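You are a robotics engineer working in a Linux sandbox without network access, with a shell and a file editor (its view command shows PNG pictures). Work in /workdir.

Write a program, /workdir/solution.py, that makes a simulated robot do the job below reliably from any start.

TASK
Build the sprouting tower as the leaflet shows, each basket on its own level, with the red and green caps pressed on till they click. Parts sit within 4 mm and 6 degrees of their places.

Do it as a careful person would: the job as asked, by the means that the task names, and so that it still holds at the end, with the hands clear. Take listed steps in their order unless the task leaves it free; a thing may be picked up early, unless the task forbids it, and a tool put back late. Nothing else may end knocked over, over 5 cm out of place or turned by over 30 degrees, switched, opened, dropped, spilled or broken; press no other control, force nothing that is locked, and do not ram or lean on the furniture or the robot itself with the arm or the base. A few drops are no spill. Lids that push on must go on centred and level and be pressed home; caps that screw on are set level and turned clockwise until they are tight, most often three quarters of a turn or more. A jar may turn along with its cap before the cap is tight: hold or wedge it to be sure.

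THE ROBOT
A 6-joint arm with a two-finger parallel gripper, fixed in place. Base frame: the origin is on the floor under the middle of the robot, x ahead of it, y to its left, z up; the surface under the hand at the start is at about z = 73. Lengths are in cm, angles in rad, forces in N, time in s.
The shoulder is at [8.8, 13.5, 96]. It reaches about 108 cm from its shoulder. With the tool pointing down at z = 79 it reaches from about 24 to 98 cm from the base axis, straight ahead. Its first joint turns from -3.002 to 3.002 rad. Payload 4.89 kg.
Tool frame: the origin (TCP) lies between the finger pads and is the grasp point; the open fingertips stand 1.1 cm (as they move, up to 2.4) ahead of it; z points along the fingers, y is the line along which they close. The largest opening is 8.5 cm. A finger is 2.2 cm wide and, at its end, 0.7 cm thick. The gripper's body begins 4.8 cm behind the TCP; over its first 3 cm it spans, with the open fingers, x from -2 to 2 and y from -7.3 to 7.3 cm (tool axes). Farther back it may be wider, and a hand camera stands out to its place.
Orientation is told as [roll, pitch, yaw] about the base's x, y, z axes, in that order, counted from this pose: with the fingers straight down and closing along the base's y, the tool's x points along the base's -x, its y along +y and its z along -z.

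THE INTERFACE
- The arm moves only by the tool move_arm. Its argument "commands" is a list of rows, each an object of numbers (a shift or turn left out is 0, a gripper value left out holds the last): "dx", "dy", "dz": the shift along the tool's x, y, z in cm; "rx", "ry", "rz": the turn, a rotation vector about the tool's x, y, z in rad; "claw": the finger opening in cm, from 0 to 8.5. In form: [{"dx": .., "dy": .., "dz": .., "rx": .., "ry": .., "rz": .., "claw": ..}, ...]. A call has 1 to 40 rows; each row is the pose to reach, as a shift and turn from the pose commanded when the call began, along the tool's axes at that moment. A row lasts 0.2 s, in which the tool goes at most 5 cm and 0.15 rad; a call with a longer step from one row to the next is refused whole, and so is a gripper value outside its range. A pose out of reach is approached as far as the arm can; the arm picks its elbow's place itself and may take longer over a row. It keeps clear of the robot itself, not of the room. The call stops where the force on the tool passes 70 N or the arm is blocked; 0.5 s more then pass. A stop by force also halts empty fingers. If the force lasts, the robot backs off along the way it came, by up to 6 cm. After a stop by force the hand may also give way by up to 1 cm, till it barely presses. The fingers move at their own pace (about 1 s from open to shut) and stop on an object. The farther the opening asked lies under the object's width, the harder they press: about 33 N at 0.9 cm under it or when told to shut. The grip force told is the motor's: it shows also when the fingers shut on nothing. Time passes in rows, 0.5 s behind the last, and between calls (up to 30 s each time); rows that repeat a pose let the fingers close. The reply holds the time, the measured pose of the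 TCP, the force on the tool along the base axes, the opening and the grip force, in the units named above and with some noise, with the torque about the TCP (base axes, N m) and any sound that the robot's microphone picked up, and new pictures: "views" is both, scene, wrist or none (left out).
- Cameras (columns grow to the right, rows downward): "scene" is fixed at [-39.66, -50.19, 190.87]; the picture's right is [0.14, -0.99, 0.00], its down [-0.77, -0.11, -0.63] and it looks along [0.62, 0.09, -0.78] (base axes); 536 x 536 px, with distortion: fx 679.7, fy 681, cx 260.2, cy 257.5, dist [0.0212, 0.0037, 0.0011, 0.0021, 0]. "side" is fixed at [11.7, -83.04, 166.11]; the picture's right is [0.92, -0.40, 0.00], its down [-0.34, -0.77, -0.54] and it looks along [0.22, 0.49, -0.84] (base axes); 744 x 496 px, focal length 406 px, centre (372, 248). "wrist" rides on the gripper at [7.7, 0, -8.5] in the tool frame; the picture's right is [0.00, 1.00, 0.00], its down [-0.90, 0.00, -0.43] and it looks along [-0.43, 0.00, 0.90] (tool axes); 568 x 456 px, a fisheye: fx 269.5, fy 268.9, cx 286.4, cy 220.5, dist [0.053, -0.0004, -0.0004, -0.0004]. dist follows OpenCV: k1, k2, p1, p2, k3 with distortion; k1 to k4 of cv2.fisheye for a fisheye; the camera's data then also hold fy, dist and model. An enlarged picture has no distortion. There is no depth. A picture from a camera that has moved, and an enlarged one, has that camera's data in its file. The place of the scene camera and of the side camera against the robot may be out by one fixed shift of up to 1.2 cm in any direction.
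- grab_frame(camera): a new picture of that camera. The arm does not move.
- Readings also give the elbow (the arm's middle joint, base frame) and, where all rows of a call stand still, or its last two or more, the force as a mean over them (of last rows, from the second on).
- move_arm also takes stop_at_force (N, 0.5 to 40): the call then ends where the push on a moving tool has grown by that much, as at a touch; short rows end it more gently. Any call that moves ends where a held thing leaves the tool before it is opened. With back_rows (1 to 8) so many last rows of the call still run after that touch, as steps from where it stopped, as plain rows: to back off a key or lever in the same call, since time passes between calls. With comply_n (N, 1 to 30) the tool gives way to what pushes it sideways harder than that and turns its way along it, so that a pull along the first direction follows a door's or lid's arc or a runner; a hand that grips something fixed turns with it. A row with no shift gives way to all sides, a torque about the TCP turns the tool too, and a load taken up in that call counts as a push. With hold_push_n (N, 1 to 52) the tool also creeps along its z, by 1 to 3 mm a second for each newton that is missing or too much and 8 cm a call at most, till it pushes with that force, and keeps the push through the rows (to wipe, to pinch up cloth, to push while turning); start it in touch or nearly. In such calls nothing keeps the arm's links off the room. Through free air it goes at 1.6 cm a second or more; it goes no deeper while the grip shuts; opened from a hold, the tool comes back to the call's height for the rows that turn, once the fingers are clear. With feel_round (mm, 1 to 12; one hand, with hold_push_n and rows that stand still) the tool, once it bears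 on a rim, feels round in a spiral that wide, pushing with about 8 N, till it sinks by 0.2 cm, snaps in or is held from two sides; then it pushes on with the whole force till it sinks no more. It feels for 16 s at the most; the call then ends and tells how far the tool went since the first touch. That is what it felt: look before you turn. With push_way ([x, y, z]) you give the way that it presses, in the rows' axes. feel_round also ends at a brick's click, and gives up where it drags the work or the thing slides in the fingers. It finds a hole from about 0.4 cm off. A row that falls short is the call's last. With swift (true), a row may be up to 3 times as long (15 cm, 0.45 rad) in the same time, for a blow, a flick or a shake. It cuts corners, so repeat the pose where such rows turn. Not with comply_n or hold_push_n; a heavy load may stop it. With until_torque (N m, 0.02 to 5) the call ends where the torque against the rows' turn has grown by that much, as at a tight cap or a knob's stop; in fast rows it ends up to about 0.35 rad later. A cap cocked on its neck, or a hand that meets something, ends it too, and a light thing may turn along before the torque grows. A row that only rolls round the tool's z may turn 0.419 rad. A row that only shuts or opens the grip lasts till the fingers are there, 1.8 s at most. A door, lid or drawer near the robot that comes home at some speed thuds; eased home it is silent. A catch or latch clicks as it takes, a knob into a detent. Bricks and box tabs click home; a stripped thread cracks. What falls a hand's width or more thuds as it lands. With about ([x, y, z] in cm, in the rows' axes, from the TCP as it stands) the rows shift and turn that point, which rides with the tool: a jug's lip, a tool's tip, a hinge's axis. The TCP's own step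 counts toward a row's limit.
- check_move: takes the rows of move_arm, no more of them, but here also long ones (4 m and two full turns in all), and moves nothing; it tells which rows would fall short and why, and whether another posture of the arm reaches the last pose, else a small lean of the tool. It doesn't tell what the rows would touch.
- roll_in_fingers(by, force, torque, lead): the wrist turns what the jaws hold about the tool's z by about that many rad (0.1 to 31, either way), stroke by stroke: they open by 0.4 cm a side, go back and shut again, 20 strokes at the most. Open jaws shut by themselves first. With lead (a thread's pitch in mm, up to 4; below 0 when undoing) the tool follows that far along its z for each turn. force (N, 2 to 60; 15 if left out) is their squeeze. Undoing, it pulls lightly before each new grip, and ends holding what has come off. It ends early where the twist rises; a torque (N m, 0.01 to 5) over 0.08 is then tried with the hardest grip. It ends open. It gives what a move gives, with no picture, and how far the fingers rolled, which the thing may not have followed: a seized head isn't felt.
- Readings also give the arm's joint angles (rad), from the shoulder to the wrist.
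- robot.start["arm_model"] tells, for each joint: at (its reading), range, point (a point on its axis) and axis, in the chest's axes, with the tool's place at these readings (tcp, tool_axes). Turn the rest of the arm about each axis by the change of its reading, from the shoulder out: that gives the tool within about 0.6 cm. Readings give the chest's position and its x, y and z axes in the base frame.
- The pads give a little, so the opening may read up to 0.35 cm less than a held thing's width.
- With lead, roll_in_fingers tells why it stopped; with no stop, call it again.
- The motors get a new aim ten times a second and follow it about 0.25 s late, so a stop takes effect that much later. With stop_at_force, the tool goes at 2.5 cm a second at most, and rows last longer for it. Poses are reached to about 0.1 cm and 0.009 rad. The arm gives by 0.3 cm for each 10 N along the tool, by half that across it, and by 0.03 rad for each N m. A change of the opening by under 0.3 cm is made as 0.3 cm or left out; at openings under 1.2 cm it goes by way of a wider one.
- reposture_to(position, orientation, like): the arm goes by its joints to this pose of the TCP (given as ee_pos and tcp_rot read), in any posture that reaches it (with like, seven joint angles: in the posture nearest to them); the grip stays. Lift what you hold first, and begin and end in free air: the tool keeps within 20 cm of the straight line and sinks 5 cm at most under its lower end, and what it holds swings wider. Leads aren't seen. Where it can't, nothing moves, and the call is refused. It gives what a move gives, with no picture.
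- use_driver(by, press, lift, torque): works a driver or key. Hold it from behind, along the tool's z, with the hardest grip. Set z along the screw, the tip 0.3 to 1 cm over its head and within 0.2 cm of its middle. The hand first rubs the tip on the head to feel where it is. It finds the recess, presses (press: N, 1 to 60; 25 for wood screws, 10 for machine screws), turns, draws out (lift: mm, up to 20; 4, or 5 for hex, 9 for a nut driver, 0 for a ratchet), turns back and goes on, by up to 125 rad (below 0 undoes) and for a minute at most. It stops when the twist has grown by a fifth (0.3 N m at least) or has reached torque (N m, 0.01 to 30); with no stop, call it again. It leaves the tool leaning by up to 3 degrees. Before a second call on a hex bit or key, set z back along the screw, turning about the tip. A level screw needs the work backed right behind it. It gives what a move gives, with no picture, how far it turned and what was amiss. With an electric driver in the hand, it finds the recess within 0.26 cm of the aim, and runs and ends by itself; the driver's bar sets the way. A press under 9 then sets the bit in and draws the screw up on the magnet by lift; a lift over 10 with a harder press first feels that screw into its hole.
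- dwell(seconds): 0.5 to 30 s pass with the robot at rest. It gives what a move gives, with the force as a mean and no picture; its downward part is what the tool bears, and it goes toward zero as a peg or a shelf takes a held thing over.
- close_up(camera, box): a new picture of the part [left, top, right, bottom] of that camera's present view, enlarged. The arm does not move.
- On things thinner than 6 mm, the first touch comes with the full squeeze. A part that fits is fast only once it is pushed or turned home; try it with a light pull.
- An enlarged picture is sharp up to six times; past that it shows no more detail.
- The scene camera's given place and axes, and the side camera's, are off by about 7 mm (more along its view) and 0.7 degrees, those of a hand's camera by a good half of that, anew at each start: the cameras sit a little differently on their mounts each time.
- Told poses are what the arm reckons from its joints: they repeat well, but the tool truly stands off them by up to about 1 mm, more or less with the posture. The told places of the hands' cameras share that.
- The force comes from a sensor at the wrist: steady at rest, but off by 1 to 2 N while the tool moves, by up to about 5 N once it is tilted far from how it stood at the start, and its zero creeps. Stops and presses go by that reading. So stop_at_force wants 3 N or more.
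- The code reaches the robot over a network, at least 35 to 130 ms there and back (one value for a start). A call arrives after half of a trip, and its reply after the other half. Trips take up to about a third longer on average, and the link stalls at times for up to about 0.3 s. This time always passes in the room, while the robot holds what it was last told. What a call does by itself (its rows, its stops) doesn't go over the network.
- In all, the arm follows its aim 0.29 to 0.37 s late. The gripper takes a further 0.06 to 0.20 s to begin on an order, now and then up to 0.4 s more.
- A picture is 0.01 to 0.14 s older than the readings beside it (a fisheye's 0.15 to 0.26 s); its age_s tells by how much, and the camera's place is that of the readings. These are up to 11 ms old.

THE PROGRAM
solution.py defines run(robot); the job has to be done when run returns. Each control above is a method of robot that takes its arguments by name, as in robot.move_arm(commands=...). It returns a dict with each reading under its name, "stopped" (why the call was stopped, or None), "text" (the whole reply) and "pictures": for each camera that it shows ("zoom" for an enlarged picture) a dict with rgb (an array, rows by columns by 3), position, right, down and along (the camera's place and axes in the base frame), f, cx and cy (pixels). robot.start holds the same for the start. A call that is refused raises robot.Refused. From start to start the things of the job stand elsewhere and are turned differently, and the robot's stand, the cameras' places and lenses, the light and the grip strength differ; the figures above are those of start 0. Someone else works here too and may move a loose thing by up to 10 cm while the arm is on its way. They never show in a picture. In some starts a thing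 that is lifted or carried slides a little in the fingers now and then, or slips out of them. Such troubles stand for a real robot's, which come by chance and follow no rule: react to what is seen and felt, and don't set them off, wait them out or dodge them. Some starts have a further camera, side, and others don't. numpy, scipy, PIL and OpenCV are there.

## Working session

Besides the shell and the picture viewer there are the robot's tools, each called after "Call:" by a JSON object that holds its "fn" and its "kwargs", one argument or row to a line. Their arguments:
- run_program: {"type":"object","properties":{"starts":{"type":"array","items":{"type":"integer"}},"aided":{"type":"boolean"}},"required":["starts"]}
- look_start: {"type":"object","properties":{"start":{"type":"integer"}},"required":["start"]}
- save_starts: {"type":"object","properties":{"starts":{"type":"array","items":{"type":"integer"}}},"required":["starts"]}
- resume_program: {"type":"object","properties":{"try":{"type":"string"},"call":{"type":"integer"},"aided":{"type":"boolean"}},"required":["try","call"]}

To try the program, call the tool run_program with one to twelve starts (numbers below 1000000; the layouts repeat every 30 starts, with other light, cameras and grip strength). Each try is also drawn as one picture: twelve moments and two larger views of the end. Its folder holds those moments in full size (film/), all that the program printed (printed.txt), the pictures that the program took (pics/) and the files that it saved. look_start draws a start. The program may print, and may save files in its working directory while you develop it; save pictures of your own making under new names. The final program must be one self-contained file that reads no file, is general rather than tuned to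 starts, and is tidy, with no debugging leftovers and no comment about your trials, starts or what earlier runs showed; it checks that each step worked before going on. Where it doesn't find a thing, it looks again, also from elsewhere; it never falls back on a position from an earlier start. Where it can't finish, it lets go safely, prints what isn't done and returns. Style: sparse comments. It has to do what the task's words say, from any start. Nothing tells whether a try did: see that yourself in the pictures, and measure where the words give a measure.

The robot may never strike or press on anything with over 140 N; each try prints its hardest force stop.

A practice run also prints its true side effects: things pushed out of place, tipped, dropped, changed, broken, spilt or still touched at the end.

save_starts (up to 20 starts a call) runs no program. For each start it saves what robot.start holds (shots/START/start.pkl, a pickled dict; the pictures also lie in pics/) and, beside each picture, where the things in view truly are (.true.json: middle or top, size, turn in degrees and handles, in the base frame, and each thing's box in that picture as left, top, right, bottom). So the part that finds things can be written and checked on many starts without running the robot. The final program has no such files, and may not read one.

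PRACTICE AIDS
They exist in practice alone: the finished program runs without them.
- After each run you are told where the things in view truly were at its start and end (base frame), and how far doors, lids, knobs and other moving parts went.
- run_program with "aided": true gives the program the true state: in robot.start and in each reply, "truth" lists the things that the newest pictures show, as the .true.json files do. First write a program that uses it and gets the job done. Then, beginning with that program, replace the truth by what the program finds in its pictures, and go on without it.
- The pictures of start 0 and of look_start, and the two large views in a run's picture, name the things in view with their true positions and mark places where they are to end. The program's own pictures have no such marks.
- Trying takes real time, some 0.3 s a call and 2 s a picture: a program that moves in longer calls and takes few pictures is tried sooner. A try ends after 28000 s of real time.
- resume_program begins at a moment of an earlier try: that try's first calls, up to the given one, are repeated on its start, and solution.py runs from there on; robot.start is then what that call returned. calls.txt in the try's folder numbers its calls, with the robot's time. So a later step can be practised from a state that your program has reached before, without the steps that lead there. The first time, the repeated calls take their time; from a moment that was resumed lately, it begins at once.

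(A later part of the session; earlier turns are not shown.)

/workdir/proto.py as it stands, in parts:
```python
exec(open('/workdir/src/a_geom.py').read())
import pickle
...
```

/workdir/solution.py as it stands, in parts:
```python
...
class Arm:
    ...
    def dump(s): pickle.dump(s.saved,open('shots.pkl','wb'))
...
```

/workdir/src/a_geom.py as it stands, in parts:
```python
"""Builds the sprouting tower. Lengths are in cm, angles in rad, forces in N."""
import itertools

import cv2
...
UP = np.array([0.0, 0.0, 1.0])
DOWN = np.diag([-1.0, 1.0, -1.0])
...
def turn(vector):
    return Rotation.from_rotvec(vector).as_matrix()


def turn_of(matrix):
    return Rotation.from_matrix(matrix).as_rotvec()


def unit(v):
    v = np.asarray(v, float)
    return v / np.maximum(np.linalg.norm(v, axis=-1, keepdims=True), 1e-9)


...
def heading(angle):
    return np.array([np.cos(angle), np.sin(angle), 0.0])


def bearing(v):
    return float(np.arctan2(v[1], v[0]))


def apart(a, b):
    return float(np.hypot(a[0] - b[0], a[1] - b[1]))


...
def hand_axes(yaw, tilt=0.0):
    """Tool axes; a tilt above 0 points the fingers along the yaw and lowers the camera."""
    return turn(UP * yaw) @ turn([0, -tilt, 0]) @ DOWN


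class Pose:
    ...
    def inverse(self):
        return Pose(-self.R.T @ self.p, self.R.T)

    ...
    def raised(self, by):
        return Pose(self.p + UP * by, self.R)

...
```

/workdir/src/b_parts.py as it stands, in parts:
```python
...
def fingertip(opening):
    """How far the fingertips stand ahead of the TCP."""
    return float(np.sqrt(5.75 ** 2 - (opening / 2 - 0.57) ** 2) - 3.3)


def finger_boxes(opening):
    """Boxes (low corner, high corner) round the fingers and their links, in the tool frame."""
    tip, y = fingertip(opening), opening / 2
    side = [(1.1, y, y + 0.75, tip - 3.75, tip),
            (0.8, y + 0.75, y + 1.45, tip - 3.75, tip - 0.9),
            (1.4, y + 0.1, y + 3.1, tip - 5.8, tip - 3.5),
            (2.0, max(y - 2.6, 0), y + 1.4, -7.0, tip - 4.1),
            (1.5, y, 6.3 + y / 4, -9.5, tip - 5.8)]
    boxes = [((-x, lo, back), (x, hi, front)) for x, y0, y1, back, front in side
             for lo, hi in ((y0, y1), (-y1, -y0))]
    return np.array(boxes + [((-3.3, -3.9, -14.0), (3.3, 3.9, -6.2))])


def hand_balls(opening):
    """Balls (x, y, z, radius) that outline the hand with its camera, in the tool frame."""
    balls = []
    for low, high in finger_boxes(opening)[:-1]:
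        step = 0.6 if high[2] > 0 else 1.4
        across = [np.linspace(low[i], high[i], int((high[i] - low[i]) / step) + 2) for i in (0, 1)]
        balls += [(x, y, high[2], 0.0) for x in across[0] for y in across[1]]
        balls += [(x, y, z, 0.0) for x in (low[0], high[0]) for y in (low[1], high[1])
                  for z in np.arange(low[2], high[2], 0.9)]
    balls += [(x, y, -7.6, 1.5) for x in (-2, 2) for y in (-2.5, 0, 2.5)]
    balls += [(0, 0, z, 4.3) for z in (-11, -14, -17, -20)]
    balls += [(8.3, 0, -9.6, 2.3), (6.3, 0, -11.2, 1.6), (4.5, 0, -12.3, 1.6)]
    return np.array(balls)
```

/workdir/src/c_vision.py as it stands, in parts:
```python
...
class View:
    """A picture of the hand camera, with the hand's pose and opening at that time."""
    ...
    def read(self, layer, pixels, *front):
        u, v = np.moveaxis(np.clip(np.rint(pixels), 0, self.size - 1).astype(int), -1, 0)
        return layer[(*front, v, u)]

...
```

View /workdir/tmp/a.png

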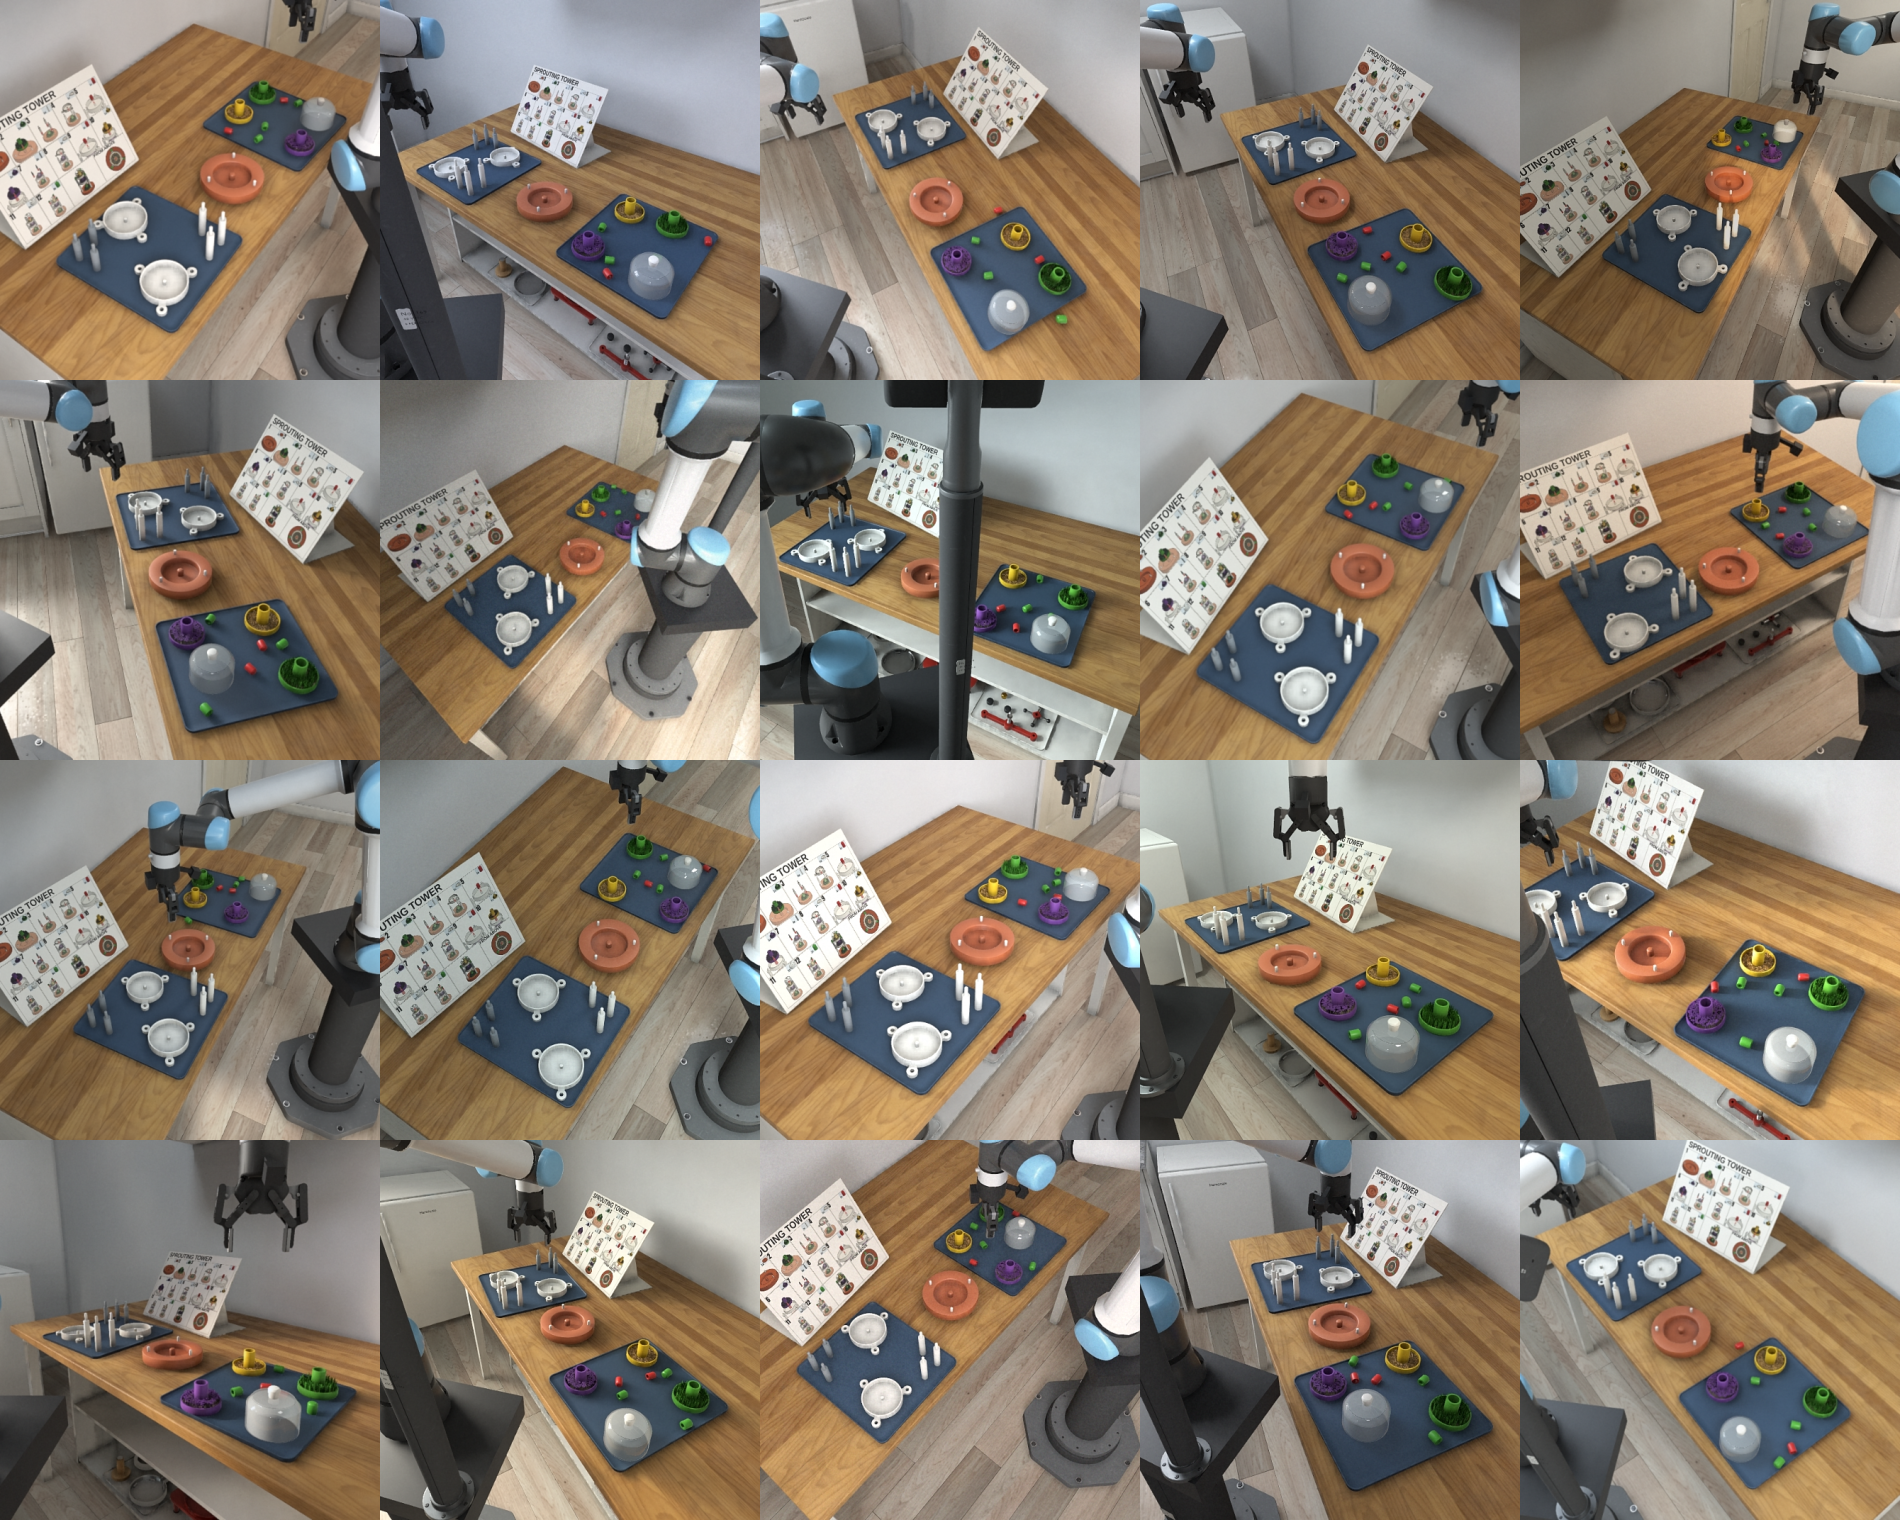

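```bash
cd /workdir && python - <<'E'
s=open('src/b_parts.py').read()
i=s.index('def finger_boxes')
s=s[:i]+'''def finger_boxes(opening):
    """Boxes (low corner, high corner) round the fingers and their links, in the tool frame."""
    tip, y = fingertip(opening), opening / 2
    side = [(1.1, y, y + 0.75, tip - 3.75, tip), (0.8, y + 0.75, y + 1.4, tip - 3.75, tip - 0.9)]
    knuckle, elbow = (y + 0.75, tip - 4.45), (y + 2.55, tip - 5.1)
    for half, a, b in ((1.35, knuckle, elbow), (1.95, knuckle, (1.3, -7.7)), (1.35, elbow, (5.5 + 0.16 * y, -6.4 - 0.55 * y))):
        side += [(half, u - 0.62, u + 0.62, v - 0.62, v + 0.62) for u, v in np.linspace(a, b, 4)]
    boxes = [((-x, low, back), (x, high, front)) for x, y0, y1, back, front in side
             for low, high in ((y0, y1), (-y1, -y0))]
    return np.array(boxes + [((-3.3, -3.9, -14.0), (3.3, 3.9, -6.2))])


@functools.lru_cache(None)
def hand_balls(opening):
    """Balls (x, y, z, radius) that outline the hand with its camera, in the tool frame."""
    balls = []
    for low, high in finger_boxes(opening)[:-1]:
        if high[2] > 0:
            depths = np.linspace(low[2], high[2], 5)
            balls += [(x, y, z, 0) for x in np.linspace(low[0], high[0], 4) for y in (low[1], high[1]) for z in depths]
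        else:
            balls += [(x, *(low + high)[1:] / 2, 0.8) for x in np.linspace(low[0] + 0.5, high[0] - 0.5, 3)]
    balls += [(x, y, -7.8, 1.8) for x in (-2, 2) for y in (-2.5, 0, 2.5)]
    balls += [(0, 0, z, 4.5) for z in (-11, -14, -17, -20)]
    balls += [(8.3, 0, -9.6, 2.5), (6.3, 0, -11.2, 1.8), (4.5, 0, -12.3, 1.8)]
    return np.array(balls)


'''
open('src/b_parts.py','w').write(s)
s=open('src/a_geom.py').read().replace('import itertools\n','import functools\nimport itertools\n')
open('src/a_geom.py','w').write(s)
E
cat > src/d_arm.py <<'E'
# ---------------------------------------------------------------- the arm

SHOULDER = np.array([6.0, 0.0, 96.0])
FULL_STRETCH, WRIST_SIDE, WRIST_LINK, TOOL_LENGTH = 81.7, 13.4, 10.0, 24.2
ROW_KEYS = ("dx", "dy", "dz", "rx", "ry", "rz")


class Trouble(Exception):
    """A step went wrong."""


def posture(hand):
    """First joint, reach of the wrist, height of the TCP, and the wrist's pitch, roll and spin."""
    wrist = hand.p - TOOL_LENGTH * hand.axis - SHOULDER
    reach = np.sqrt(max(wrist[0] ** 2 + wrist[1] ** 2 - WRIST_SIDE ** 2, 1))
    first = bearing(wrist) - np.arctan2(WRIST_SIDE, reach)
    angles = Rotation.from_matrix(turn(-UP * first) @ hand.R @ DOWN).as_euler("YXZ")
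    return np.array([first, reach, hand.p[2], *angles])


def hand_at(joints):
    plane = turn(UP * joints[0])
    R = plane @ Rotation.from_euler("YXZ", joints[3:]).as_matrix() @ DOWN
    x, y, _ = SHOULDER + plane @ (joints[1], WRIST_SIDE, 0) + TOOL_LENGTH * R[:, 2]
    return Pose((x, y, joints[2]), R)


def wrist_points(hand):
    """The middles of the three wrist joints, from the hand inwards."""
    first, _, _, pitch, _, _ = posture(hand)
    third = hand.p - TOOL_LENGTH * hand.axis
    second = third - WRIST_LINK * (np.cos(pitch) * heading(first) - np.sin(pitch) * UP)
    return np.array([third, second, second - WRIST_SIDE * heading(first + np.pi / 2)])


def stretch(hand):
    return float(np.linalg.norm(wrist_points(hand)[2] - SHOULDER))


def body_balls(hand, opening):
    """Balls round the hand, the wrist and the end of the forearm, in the base frame."""
    balls = hand_balls(round(opening, 1))
    third, second, first = wrist_points(hand)
    forearm = unit(SHOULDER + UP * np.sqrt(max(FULL_STRETCH ** 2 - stretch(hand) ** 2, 0)) - first)
    links = [third - 2 * hand.axis, second, (second + third) / 2, (first + second) / 2, first,
             *[first + forearm * d for d in (7, 14, 21)]]
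    return np.vstack([np.column_stack([hand(balls[:, :3]), balls[:, 3]]), np.column_stack([links, np.full(8, 6.2)])])


def between(a, b, share):
    return Pose(a.p + (b.p - a.p) * share, a.R @ turn(turn_of(a.R.T @ b.R) * share))


def spaced(path, step, ease=True):
    """Poses along the path, one for each row and at most a step apart."""
    legs = [max(np.linalg.norm(b.p - a.p) / step, np.linalg.norm(turn_of(a.R.T @ b.R)) / 0.11, 1e-6)
            for a, b in zip(path, path[1:])]
    ends = np.r_[0, np.cumsum(legs)]
    speeds = np.ones(int(np.ceil(ends[-1])))
    if ease and ends[-1] > 1:
        speeds = np.r_[0.35, 0.7, speeds[1:], 0.6, 0.25]
    marks = np.interp(np.cumsum(speeds) / speeds.sum() * ends[-1], ends, np.arange(len(path)))
    return [between(path[k], path[k + 1], mark - k) for mark in marks for k in [min(int(mark), len(path) - 2)]]


class Arm:
    """Keeps track of the commanded pose, which rows are counted from."""

    def __init__(self, robot):
        self.robot, self.mount = robot, Pose()
        self.note(robot.start)
        self.hand, self.adrift = self.measured, False

    def note(self, reply):
        self.reply, self.width = reply, reply["width"]
        self.measured = Pose(reply["ee_pos"], Rotation.from_euler("xyz", reply["tcp_rot"]).as_matrix() @ DOWN)

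    def rows(self, poses):
        steps = [self.hand.inverse() @ pose for pose in poses]
        return [dict(zip(ROW_KEYS, map(float, [*step.p, *turn_of(step.R)]))) for step in steps]

    def follow(self, poses, **options):
        """Runs through the poses; returns why it stopped early, or None."""
        while poses:
            swung = [np.linalg.norm(turn_of(self.hand.R.T @ pose.R)) > 2.2 for pose in poses[:40]]
            count = swung.index(True) if any(swung) else 40
            self.note(self.robot.move_arm(commands=self.rows(poses[:count]), views="none", **options))
            self.hand, poses = poses[:count][-1], poses[count:]
            if self.reply["stopped"] or np.linalg.norm(self.measured.p - self.hand.p) > 2:
                self.hand, self.adrift = self.measured, True
                return self.reply["stopped"] or "fell short"
        return None

    def glide(self, *path, step=4.0):
        """Moves through free air and lets the hand settle."""
        reason = self.follow(spaced([self.hand, *path], step) + [path[-1]] * 2)
        if reason:
            raise Trouble(f"the arm stopped on its way ({reason})")
        miss = self.hand.inverse() @ self.measured
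        if self.adrift or np.linalg.norm(miss.p) > 0.12 or np.linalg.norm(turn_of(miss.R)) > 0.008:
            self.hand, self.adrift = self.measured, False

    def feel(self, goal, force, step):
        """Creeps towards the goal; tells whether a touch ended the move."""
        return bool(self.follow(spaced([self.hand, goal], step, ease=False), stop_at_force=force))

    def grip(self, opening):
        self.note(self.robot.move_arm(commands=[{"claw": float(np.clip(opening, 0, 8.5))}] * 2, views="none"))

    def view(self, picture):
        return View(picture, self.mount, self.measured, self.width)

    def look(self):
        return self.view(self.robot.grab_frame(camera="wrist")["pictures"]["wrist"])


E
cat > ex3.py <<'E'
import pickle
def run(robot):
    np.set_printoptions(precision=3,suppress=True,linewidth=200)
    arm=Arm(robot); out=[]
    def keep(name,pic): out.append(dict(name=name,pic=pic,p=arm.measured.p,R=arm.measured.R,w=arm.width))
    def goto(goal):
        a,b=posture(arm.hand),posture(goal); t=arm.reply['time']
        arm.glide(arm.hand.raised(max(0,104-arm.hand.p[2])),*[Pose(np.r_[h.p[:2],max(104,h.p[2])],h.R) for s in np.linspace(0,1,12) for h in [hand_at(a+(b-a)*s)]],goal)
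        print('go',goal.p,arm.measured.p-goal.p,turn_of(goal.R.T@arm.measured.R),round(arm.reply['time']-t,1),posture(arm.measured),arm.reply['joint angles'])
    def shot(name):
        r=robot.grab_frame(camera='wrist'); keep(name,r['pictures']['wrist']); out[-1]['truth']=r.get('truth'); return arm.view(out[-1]['pic'])
    keep('start',robot.start['pictures']['wrist']); out[-1]['truth']=robot.start['truth']
    base=[t for t in robot.start['truth'] if 'base' in t['name']] if isinstance(robot.start['truth'],list) else [t for t in robot.start['truth']['things'] if 'base' in t['name']]
    c=np.array(base[0]['centre']); az=bearing(c-SHOULDER); rad=apart(c,SHOULDER)
    for d in (0.,.35,.7,-.35,-.7):
        eye=SHOULDER*(1,1,0)+heading(az+d)*(rad+(0 if d==0 else 8))+UP*112
        R=hand_axes(az+d); goto(Pose(eye-R@(7.7,0,-8.4),R)); shot('survey')
    for yaw,h,back in ((0,30,2),(1.5,24,1),(-1.5,24,1)):
        R=hand_axes(az+yaw); eye=np.r_[c[:2],73+h]-heading(az+yaw)*back
        goto(Pose(eye-R@(7.7,0,-8.4),R)); v=arm.view(out[0]['pic']); 
        m=v.told.local; 
        u=np.array([286,221-100]); s=int(269*2*np.arctan(10.5/(h-3))/2)
        r=robot.close_up(camera='wrist',box=[int(u[0]-s),int(max(0,u[1]-s)),int(u[0]+s),int(max(0,u[1]-s)+2*s)]); keep('calib',r['pictures']['zoom'])
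    for goal in [Pose((20,-20,80),hand_axes(-.9,.8)),Pose((100,0,80),hand_axes(0)),Pose((60,0,90),hand_axes(0))]:
        r=robot.check_move(commands=arm.rows([between(arm.hand,goal,.5),goal])); print({k:v for k,v in r.items() if k!='pictures'})
    pickle.dump(out,open('shots.pkl','wb'))
E
cat src/a_geom.py src/b_parts.py src/c_vision.py src/d_arm.py ex3.py > solution.py
python - <<'E'
exec(open('/workdir/solution.py').read())
import pickle
for s in pickle.load(open('/workdir/runs/003_start0/shots.pkl','rb'))[:8]:
    h=Pose(s['p'],s['R']); print(posture(h).round(3),s['q'],round(stretch(h),1),(hand_at(posture(h)).p-h.p).round(3),len(body_balls(h,3.)), type(s.get('truth')))
E
```

```text
[-9.3600e-01  4.5417e+01  9.0340e+01 -5.0000e-03  5.0000e-03  2.3400e-01] [-0.935, 0.101, 0.0, 2.122, 2.227, 1.567, -0.234] 40.0 [ 0. -0.  0.] 253 <class 'list'>
[-9.890e-01  4.820e+01  9.038e+01 -0.000e+00 -3.000e-03  1.588e+00] [-0.988, 0.159, 0.0, 2.051, 2.21, 1.574, -1.587] 42.5 [0. 0. 0.] 253 <class 'list'>
[-0.858 46.388 90.8   -0.159 -0.135  2.467] [-0.859, 0.152, 0.0, 2.114, 2.424, 1.705, -2.468] 40.2 [0. 0. 0.] 253 <class 'list'>
[-8.7300e-01  6.2994e+01  9.4440e+01  4.3100e-01 -6.8000e-02  1.5700e-01] [-0.873, 0.421, 0.0, 1.522, 1.511, 1.639, -0.157] 59.2 [0. 0. 0.] 253 <class 'list'>
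[-0.869 48.621 88.54   0.     0.    -1.127] [-0.869, 0.197, 0.0, 2.063, 2.262, 1.571, 1.129] 42.1 [ 0. -0.  0.] 253 <class 'list'>
[-1.079 43.491 90.66  -0.108  0.279 -1.939] [-1.079, 0.091, 0.0, 2.192, 2.391, 1.292, 1.939] 37.5 [-0.  0.  0.] 253 <class 'list'>
[-9.9700e-01  3.5335e+01  8.9070e+01 -2.4200e-01  7.5000e-02  2.8900e-01] [-0.997, -0.033, 0.0, 2.414, 2.621, 1.496, -0.288] 29.3 [0. 0. 0.] 253 <class 'list'>
[-2.2600e-01  6.1664e+01  8.6050e+01  1.0000e-03 -4.0000e-03  2.2800e-01] [-0.227, 0.492, 0.0, 1.712, 2.204, 1.574, -0.229] 53.6 [0. 0. 0.] 253 <class 'list'>
```

Call:
{"fn": "run_program", "kwargs": {
  "starts": [0,1,3,4,7,10,13,16,17,18,2,12],
  "aided": true
}}

```text
start 0: the program ran to its end; ended at 39 s after 20 calls; force stops 0; side effects: none; picture: runs/005_start0/film.png
truly, at the start (base frame, cm): sprouting tower base middle [46.5, -30.9, 75.3], turned 13.0 degrees; wheatgrass basket middle [28.4, -71.6, 76.3], turned 178.0 degrees; long post middle [54.2, -9.8, 79.1], turned -133.0 degrees; long post middle [58.1, -13.6, 79.1], turned -133.0 degrees; long post middle [57.9, -5.8, 79.1], turned -133.0 degrees; sprouting dish middle [70.8, -0.8, 74.6], turned -133.0 degrees; red cabbage basket middle [29.2, -45.2, 76.3], turned 150.0 degrees; short post middle [88.8, -11.0, 78.0], turned -133.0 degrees; short post middle [84.9, -7.2, 78.0], turned -133.0 degrees; short post middle [85.1, -15.0, 78.0], turned -133.0 degrees; sprouting dish middle [72.7, -20.5, 74.6], turned -133.0 degrees; wheat grain basket middle [39.9, -57.7, 76.3], turned -136.0 degrees; clear dome middle [14.1, -51.3, 77.7], turned -61.0 degrees; siphon cap middle [14.3, -64.4, 74.4], turned 109.0 degrees; siphon cap middle [44.3, -48.5,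 73.9], turned 35.0 degrees; post cap middle [9.9, -61.4, 74.5], turned -124.0 degrees
truly, at the end (base frame, cm): sprouting tower base middle [46.5, -30.9, 75.3], turned 13.0 degrees; wheatgrass basket middle [28.4, -71.6, 76.3], turned 178.0 degrees; long post middle [54.2, -9.8, 79.1], turned -133.0 degrees; long post middle [58.1, -13.6, 79.1], turned -133.0 degrees; long post middle [57.9, -5.8, 79.1], turned -133.0 degrees; sprouting dish middle [70.8, -0.8, 74.6], turned -133.0 degrees; red cabbage basket middle [29.2, -45.2, 76.3], turned 150.0 degrees; short post middle [88.8, -11.0, 78.0], turned -133.0 degrees; short post middle [84.9, -7.2, 78.0], turned -133.0 degrees; short post middle [85.1, -15.0, 78.0], turned -133.0 degrees; sprouting dish middle [72.7, -20.5, 74.6], turned -133.0 degrees; wheat grain basket middle [39.9, -57.7, 76.3], turned -136.0 degrees; clear dome middle [14.1, -51.3, 77.7], turned -61.0 degrees; siphon cap middle [14.3, -64.4, 74.4], turned 109.0 degrees; siphon cap middle [44.3, -48.5, 73.9], turned 35.0 degrees; post cap middle [9.9, -61.4, 74.5], turned -124.0 degrees
, -48.5, 73.9], 'size': [1.8, 1.7, 2.4], 'yaw': 35.0, 'tilt': 90, 'foot_top_z': [72.6, 75.1]}, {'name': 'post cap', 'centre': [9.9, -61.4, 74.5], 'size': [2.0, 1.9, 2.4], 'yaw': -124.0, 'tilt': 90, 'foot_top_z': [73.5, 75.4]}]}
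{'stopped': None, 'text': 'every row is in reach', 'every row is in reach': '', 'truth': [{'name': 'sprouting tower base', 'centre': [46.5, -30.9, 75.3], 'size': [17.6, 17.6, 4.7], 'yaw': 13.0, 'tilt': 0, 'foot_top_z': [73.0, 77.7]}, {'name': 'wheatgrass basket', 'centre': [28.4, -71.6, 76.3], 'size': [8.8, 8.8, 5.6], 'yaw': 178.0, 'tilt': 0, 'foot_top_z': [73.5, 79.1]}, {'name': 'long post', 'centre': [54.2, -9.8, 79.1], 'size': [1.8, 1.7, 11.2], 'yaw': -133.0, 'tilt': 0, 'foot_top_z': [73.5, 84.7]}, {'name': 'long post', 'centre': [58.1, -13.6, 79.1], 'size': [1.8, 1.7, 11.2], 'yaw': -133.0, 'tilt': 0, 'foot_top_z': [73.5, 84.7]}, {'name': 'long post', 'centre': [57.9, -5.8, 79.1], 'size': [1.8, 1.7, 11.2], 'yaw': -133.0, 'tilt': 0, 'foot_top_z': [73.5, 84.7]}, {'name': 'sprouting dish', 'centre': [70.8, -0.8, 74.6], 'size': [14.7, 13.8, 2.2], 'yaw': -133.0, 'tilt': 0, 'foot_top_z': [73.5, 75.7]}, {'name': 'red cabbage basket', 'centre': [29.2, -45.2, 76.3], 'size': [8.8, 8.8, 5.6], 'yaw': 150.0, 'tilt': 0, 'foot_top_z': [73.5, 79.1]}, {'name': 'short post', 'centre': [88.8, -11.0, 78.0], 'size': [1.8, 1.7, 9.0], 'yaw': -133.0, 'tilt': 0, 'foot_top_z': [73.5, 82.5]}, {'name': 'short post', 'centre': [84.9, -7.2, 78.0], 'size': [1.8, 1.7, 9.0], 'yaw': -133.0, 'tilt': 0, 'foot_top_z': [73.5, 82.5]}, {'name': 'short post', 'centre': [85.1, -15.0, 78.0], 'size': [1.8, 1.7, 9.0], 'yaw': -133.0, 'tilt': 0, 'foot_top_z': [73.5, 82.5]}, {'name': 'sprouting dish', 'centre': [72.7, -20.5, 74.6], 'size': [14.7, 13.8, 2.2], 'yaw': -133.0, 'tilt': 0, 'foot_top_z': [73.5, 75.7]}, {'name': 'wheat grain basket', 'centre': [39.9, -57.7, 76.3], 'size': [8.8, 8.8, 5.6], 'yaw': -136.0, 'tilt': 0, 'foot_top_z': [73.5, 79.1]}, {'name': 'clear dome', 'centre': [14.1, -51.3, 77.7], 'size': [10.2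, 10.2, 8.4], 'yaw': -61.0, 'tilt': 0, 'foot_top_z': [73.5, 81.9]}, {'name': 'siphon cap', 'centre': [14.3, -64.4, 74.4], 'size': [1.8, 1.7, 2.4], 'yaw': 109.0, 'tilt': 90, 'foot_top_z': [73.5, 75.2]}, {'name': 'siphon cap', 'centre': [44.3, -48.5, 73.9], 'size': [1.8, 1.7, 2.4], 'yaw': 35.0, 'tilt': 90, 'foot_top_z': [72.6, 75.1]}, {'name': 'post cap', 'centre': [9.9, -61.4, 74.5], 'size': [2.0, 1.9, 2.4], 'yaw': -124.0, 'tilt': 90, 'foot_top_z': [73.5, 75.4]}]}

start 1: the program ran to its end; ended at 37 s after 20 calls; force stops 0; side effects: none; picture: runs/005_start1/film.png
truly, at the start (base frame, cm): sprouting tower base middle [44.3, -20.9, 75.3], turned 164.0 degrees; wheatgrass basket middle [25.1, -58.6, 76.3], turned -138.0 degrees; long post middle [52.0, 0.3, 79.1], turned -133.0 degrees; long post middle [56.1, -3.5, 79.1], turned -133.0 degrees; long post middle [55.8, 4.3, 79.1], turned -133.0 degrees; sprouting dish middle [68.5, 9.5, 74.6], turned -133.0 degrees; red cabbage basket middle [21.2, -31.8, 76.3], turned -102.0 degrees; short post middle [86.7, -0.5, 78.0], turned -133.0 degrees; short post middle [82.7, 3.2, 78.0], turned -133.0 degrees; short post middle [83.0, -4.6, 78.0], turned -133.0 degrees; sprouting dish middle [74.1, -11.3, 74.6], turned 150.0 degrees; wheat grain basket middle [35.2, -49.7, 76.3], turned -90.0 degrees; clear dome middle [11.6, -43.1, 77.7], turned -138.0 degrees; siphon cap middle [40.5, -41.9, 74.4], turned 58.0 degrees; siphon cap middle [18.9, -54.7, 74.4], turned 81.0 degrees; post cap middle [28.8, -42.2, 74.5], turned -20.0 degrees
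truly, at the end (base frame, cm): sprouting tower base middle [44.3, -20.9, 75.3], turned 164.0 degrees; wheatgrass basket middle [25.1, -58.6, 76.3], turned -138.0 degrees; long post middle [52.0, 0.3, 79.1], turned -133.0 degrees; long post middle [56.1, -3.5, 79.1], turned -133.0 degrees; long post middle [55.8, 4.3, 79.1], turned -133.0 degrees; sprouting dish middle [68.5, 9.5, 74.6], turned -133.0 degrees; red cabbage basket middle [21.2, -31.8, 76.3], turned -102.0 degrees; short post middle [86.7, -0.5, 78.0], turned -133.0 degrees; short post middle [82.7, 3.2, 78.0], turned -133.0 degrees; short post middle [83.0, -4.6, 78.0], turned -133.0 degrees; sprouting dish middle [74.1, -11.3, 74.6], turned 150.0 degrees; wheat grain basket middle [35.2, -49.7, 76.3], turned -90.0 degrees; clear dome middle [11.6, -43.1, 77.7], turned -138.0 degrees; siphon cap middle [40.5, -41.9, 74.4], turned 58.0 degrees; siphon cap middle [18.9, -54.7, 74.4], turned 81.0 degrees; post cap middle [28.8, -42.2, 74.5], turned -20.0 degrees
 [18.9, -54.7, 74.4], 'size': [1.8, 1.7, 2.4], 'yaw': 81.0, 'tilt': 90, 'foot_top_z': [73.5, 75.2]}, {'name': 'post cap', 'centre': [28.8, -42.2, 74.5], 'size': [2.0, 1.9, 2.4], 'yaw': -20.0, 'tilt': 90, 'foot_top_z': [73.5, 75.4]}]}
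{'stopped': None, 'text': 'every row is in reach', 'every row is in reach': '', 'truth': [{'name': 'sprouting tower base', 'centre': [44.3, -20.9, 75.3], 'size': [17.6, 17.6, 4.7], 'yaw': 164.0, 'tilt': 0, 'foot_top_z': [73.0, 77.7]}, {'name': 'wheatgrass basket', 'centre': [25.1, -58.6, 76.3], 'size': [8.8, 8.8, 5.6], 'yaw': -138.0, 'tilt': 0, 'foot_top_z': [73.5, 79.1]}, {'name': 'long post', 'centre': [52.0, 0.3, 79.1], 'size': [1.8, 1.7, 11.2], 'yaw': -133.0, 'tilt': 0, 'foot_top_z': [73.5, 84.7]}, {'name': 'long post', 'centre': [56.1, -3.5, 79.1], 'size': [1.8, 1.7, 11.2], 'yaw': -133.0, 'tilt': 0, 'foot_top_z': [73.5, 84.7]}, {'name': 'long post', 'centre': [55.8, 4.3, 79.1], 'size': [1.8, 1.7, 11.2], 'yaw': -133.0, 'tilt': 0, 'foot_top_z': [73.5, 84.7]}, {'name': 'sprouting dish', 'centre': [68.5, 9.5, 74.6], 'size': [14.7, 13.8, 2.2], 'yaw': -133.0, 'tilt': 0, 'foot_top_z': [73.5, 75.7]}, {'name': 'red cabbage basket', 'centre': [21.2, -31.8, 76.3], 'size': [8.8, 8.8, 5.6], 'yaw': -102.0, 'tilt': 0, 'foot_top_z': [73.5, 79.1]}, {'name': 'short post', 'centre': [86.7, -0.5, 78.0], 'size': [1.8, 1.7, 9.0], 'yaw': -133.0, 'tilt': 0, 'foot_top_z': [73.5, 82.5]}, {'name': 'short post', 'centre': [82.7, 3.2, 78.0], 'size': [1.8, 1.7, 9.0], 'yaw': -133.0, 'tilt': 0, 'foot_top_z': [73.5, 82.5]}, {'name': 'short post', 'centre': [83.0, -4.6, 78.0], 'size': [1.8, 1.7, 9.0], 'yaw': -133.0, 'tilt': 0, 'foot_top_z': [73.5, 82.5]}, {'name': 'sprouting dish', 'centre': [74.1, -11.3, 74.6], 'size': [14.7, 13.8, 2.2], 'yaw': 150.0, 'tilt': 0, 'foot_top_z': [73.5, 75.7]}, {'name': 'wheat grain basket', 'centre': [35.2, -49.7, 76.3], 'size': [8.8, 8.8, 5.6], 'yaw': -90.0, 'tilt': 0, 'foot_top_z': [73.5, 79.1]}, {'name': 'clear dome', 'centre': [11.6, -43.1, 77.7], 'size': [10.2, 10.2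, 8.4], 'yaw': -138.0, 'tilt': 0, 'foot_top_z': [73.5, 81.9]}, {'name': 'siphon cap', 'centre': [40.5, -41.9, 74.4], 'size': [1.8, 1.7, 2.4], 'yaw': 58.0, 'tilt': 90, 'foot_top_z': [73.5, 75.2]}, {'name': 'siphon cap', 'centre': [18.9, -54.7, 74.4], 'size': [1.8, 1.7, 2.4], 'yaw': 81.0, 'tilt': 90, 'foot_top_z': [73.5, 75.2]}, {'name': 'post cap', 'centre': [28.8, -42.2, 74.5], 'size': [2.0, 1.9, 2.4], 'yaw': -20.0, 'tilt': 90, 'foot_top_z': [73.5, 75.4]}]}

start 3: the program ran to its end; ended at 41 s after 20 calls; force stops 0; side effects: none; picture: runs/005_start3/film.png
truly, at the start (base frame, cm): sprouting tower base middle [53.5, -34.4, 75.3], turned 130.0 degrees; wheatgrass basket middle [38.5, -74.6, 76.3], turned -135.0 degrees; long post middle [67.6, -12.4, 79.1], turned -134.0 degrees; long post middle [71.6, -16.2, 79.1], turned -134.0 degrees; long post middle [71.5, -8.4, 79.1], turned -134.0 degrees; sprouting dish middle [84.4, -3.6, 74.6], turned -134.0 degrees; red cabbage basket middle [35.4, -46.4, 76.3], turned 118.0 degrees; short post middle [102.3, -14.1, 78.0], turned -134.0 degrees; short post middle [98.4, -10.3, 78.0], turned -134.0 degrees; short post middle [98.5, -18.0, 78.0], turned -134.0 degrees; sprouting dish middle [86.0, -23.4, 74.6], turned -134.0 degrees; wheat grain basket middle [48.5, -61.7, 76.3], turned -49.0 degrees; clear dome middle [25.0, -63.4, 77.7], turned -118.0 degrees; siphon cap middle [43.0, -69.7, 74.4], turned -136.0 degrees; siphon cap middle [56.7, -54.6, 73.9], turned -146.0 degrees; post cap middle [28.0, -77.5, 74.0], turned -161.0 degrees
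truly, at the end (base frame, cm): sprouting tower base middle [53.5, -34.4, 75.3], turned 130.0 degrees; wheatgrass basket middle [38.5, -74.6, 76.3], turned -135.0 degrees; long post middle [67.6, -12.4, 79.1], turned -134.0 degrees; long post middle [71.6, -16.2, 79.1], turned -134.0 degrees; long post middle [71.5, -8.4, 79.1], turned -134.0 degrees; sprouting dish middle [84.4, -3.6, 74.6], turned -134.0 degrees; red cabbage basket middle [35.4, -46.4, 76.3], turned 118.0 degrees; short post middle [102.3, -14.1, 78.0], turned -134.0 degrees; short post middle [98.4, -10.3, 78.0], turned -134.0 degrees; short post middle [98.5, -18.0, 78.0], turned -134.0 degrees; sprouting dish middle [86.0, -23.4, 74.6], turned -134.0 degrees; wheat grain basket middle [48.5, -61.7, 76.3], turned -49.0 degrees; clear dome middle [25.0, -63.4, 77.7], turned -118.0 degrees; siphon cap middle [43.0, -69.7, 74.4], turned -136.0 degrees; siphon cap middle [56.7, -54.6, 73.9], turned -146.0 degrees; post cap middle [28.0, -77.5, 74.0], turned -161.0 degrees
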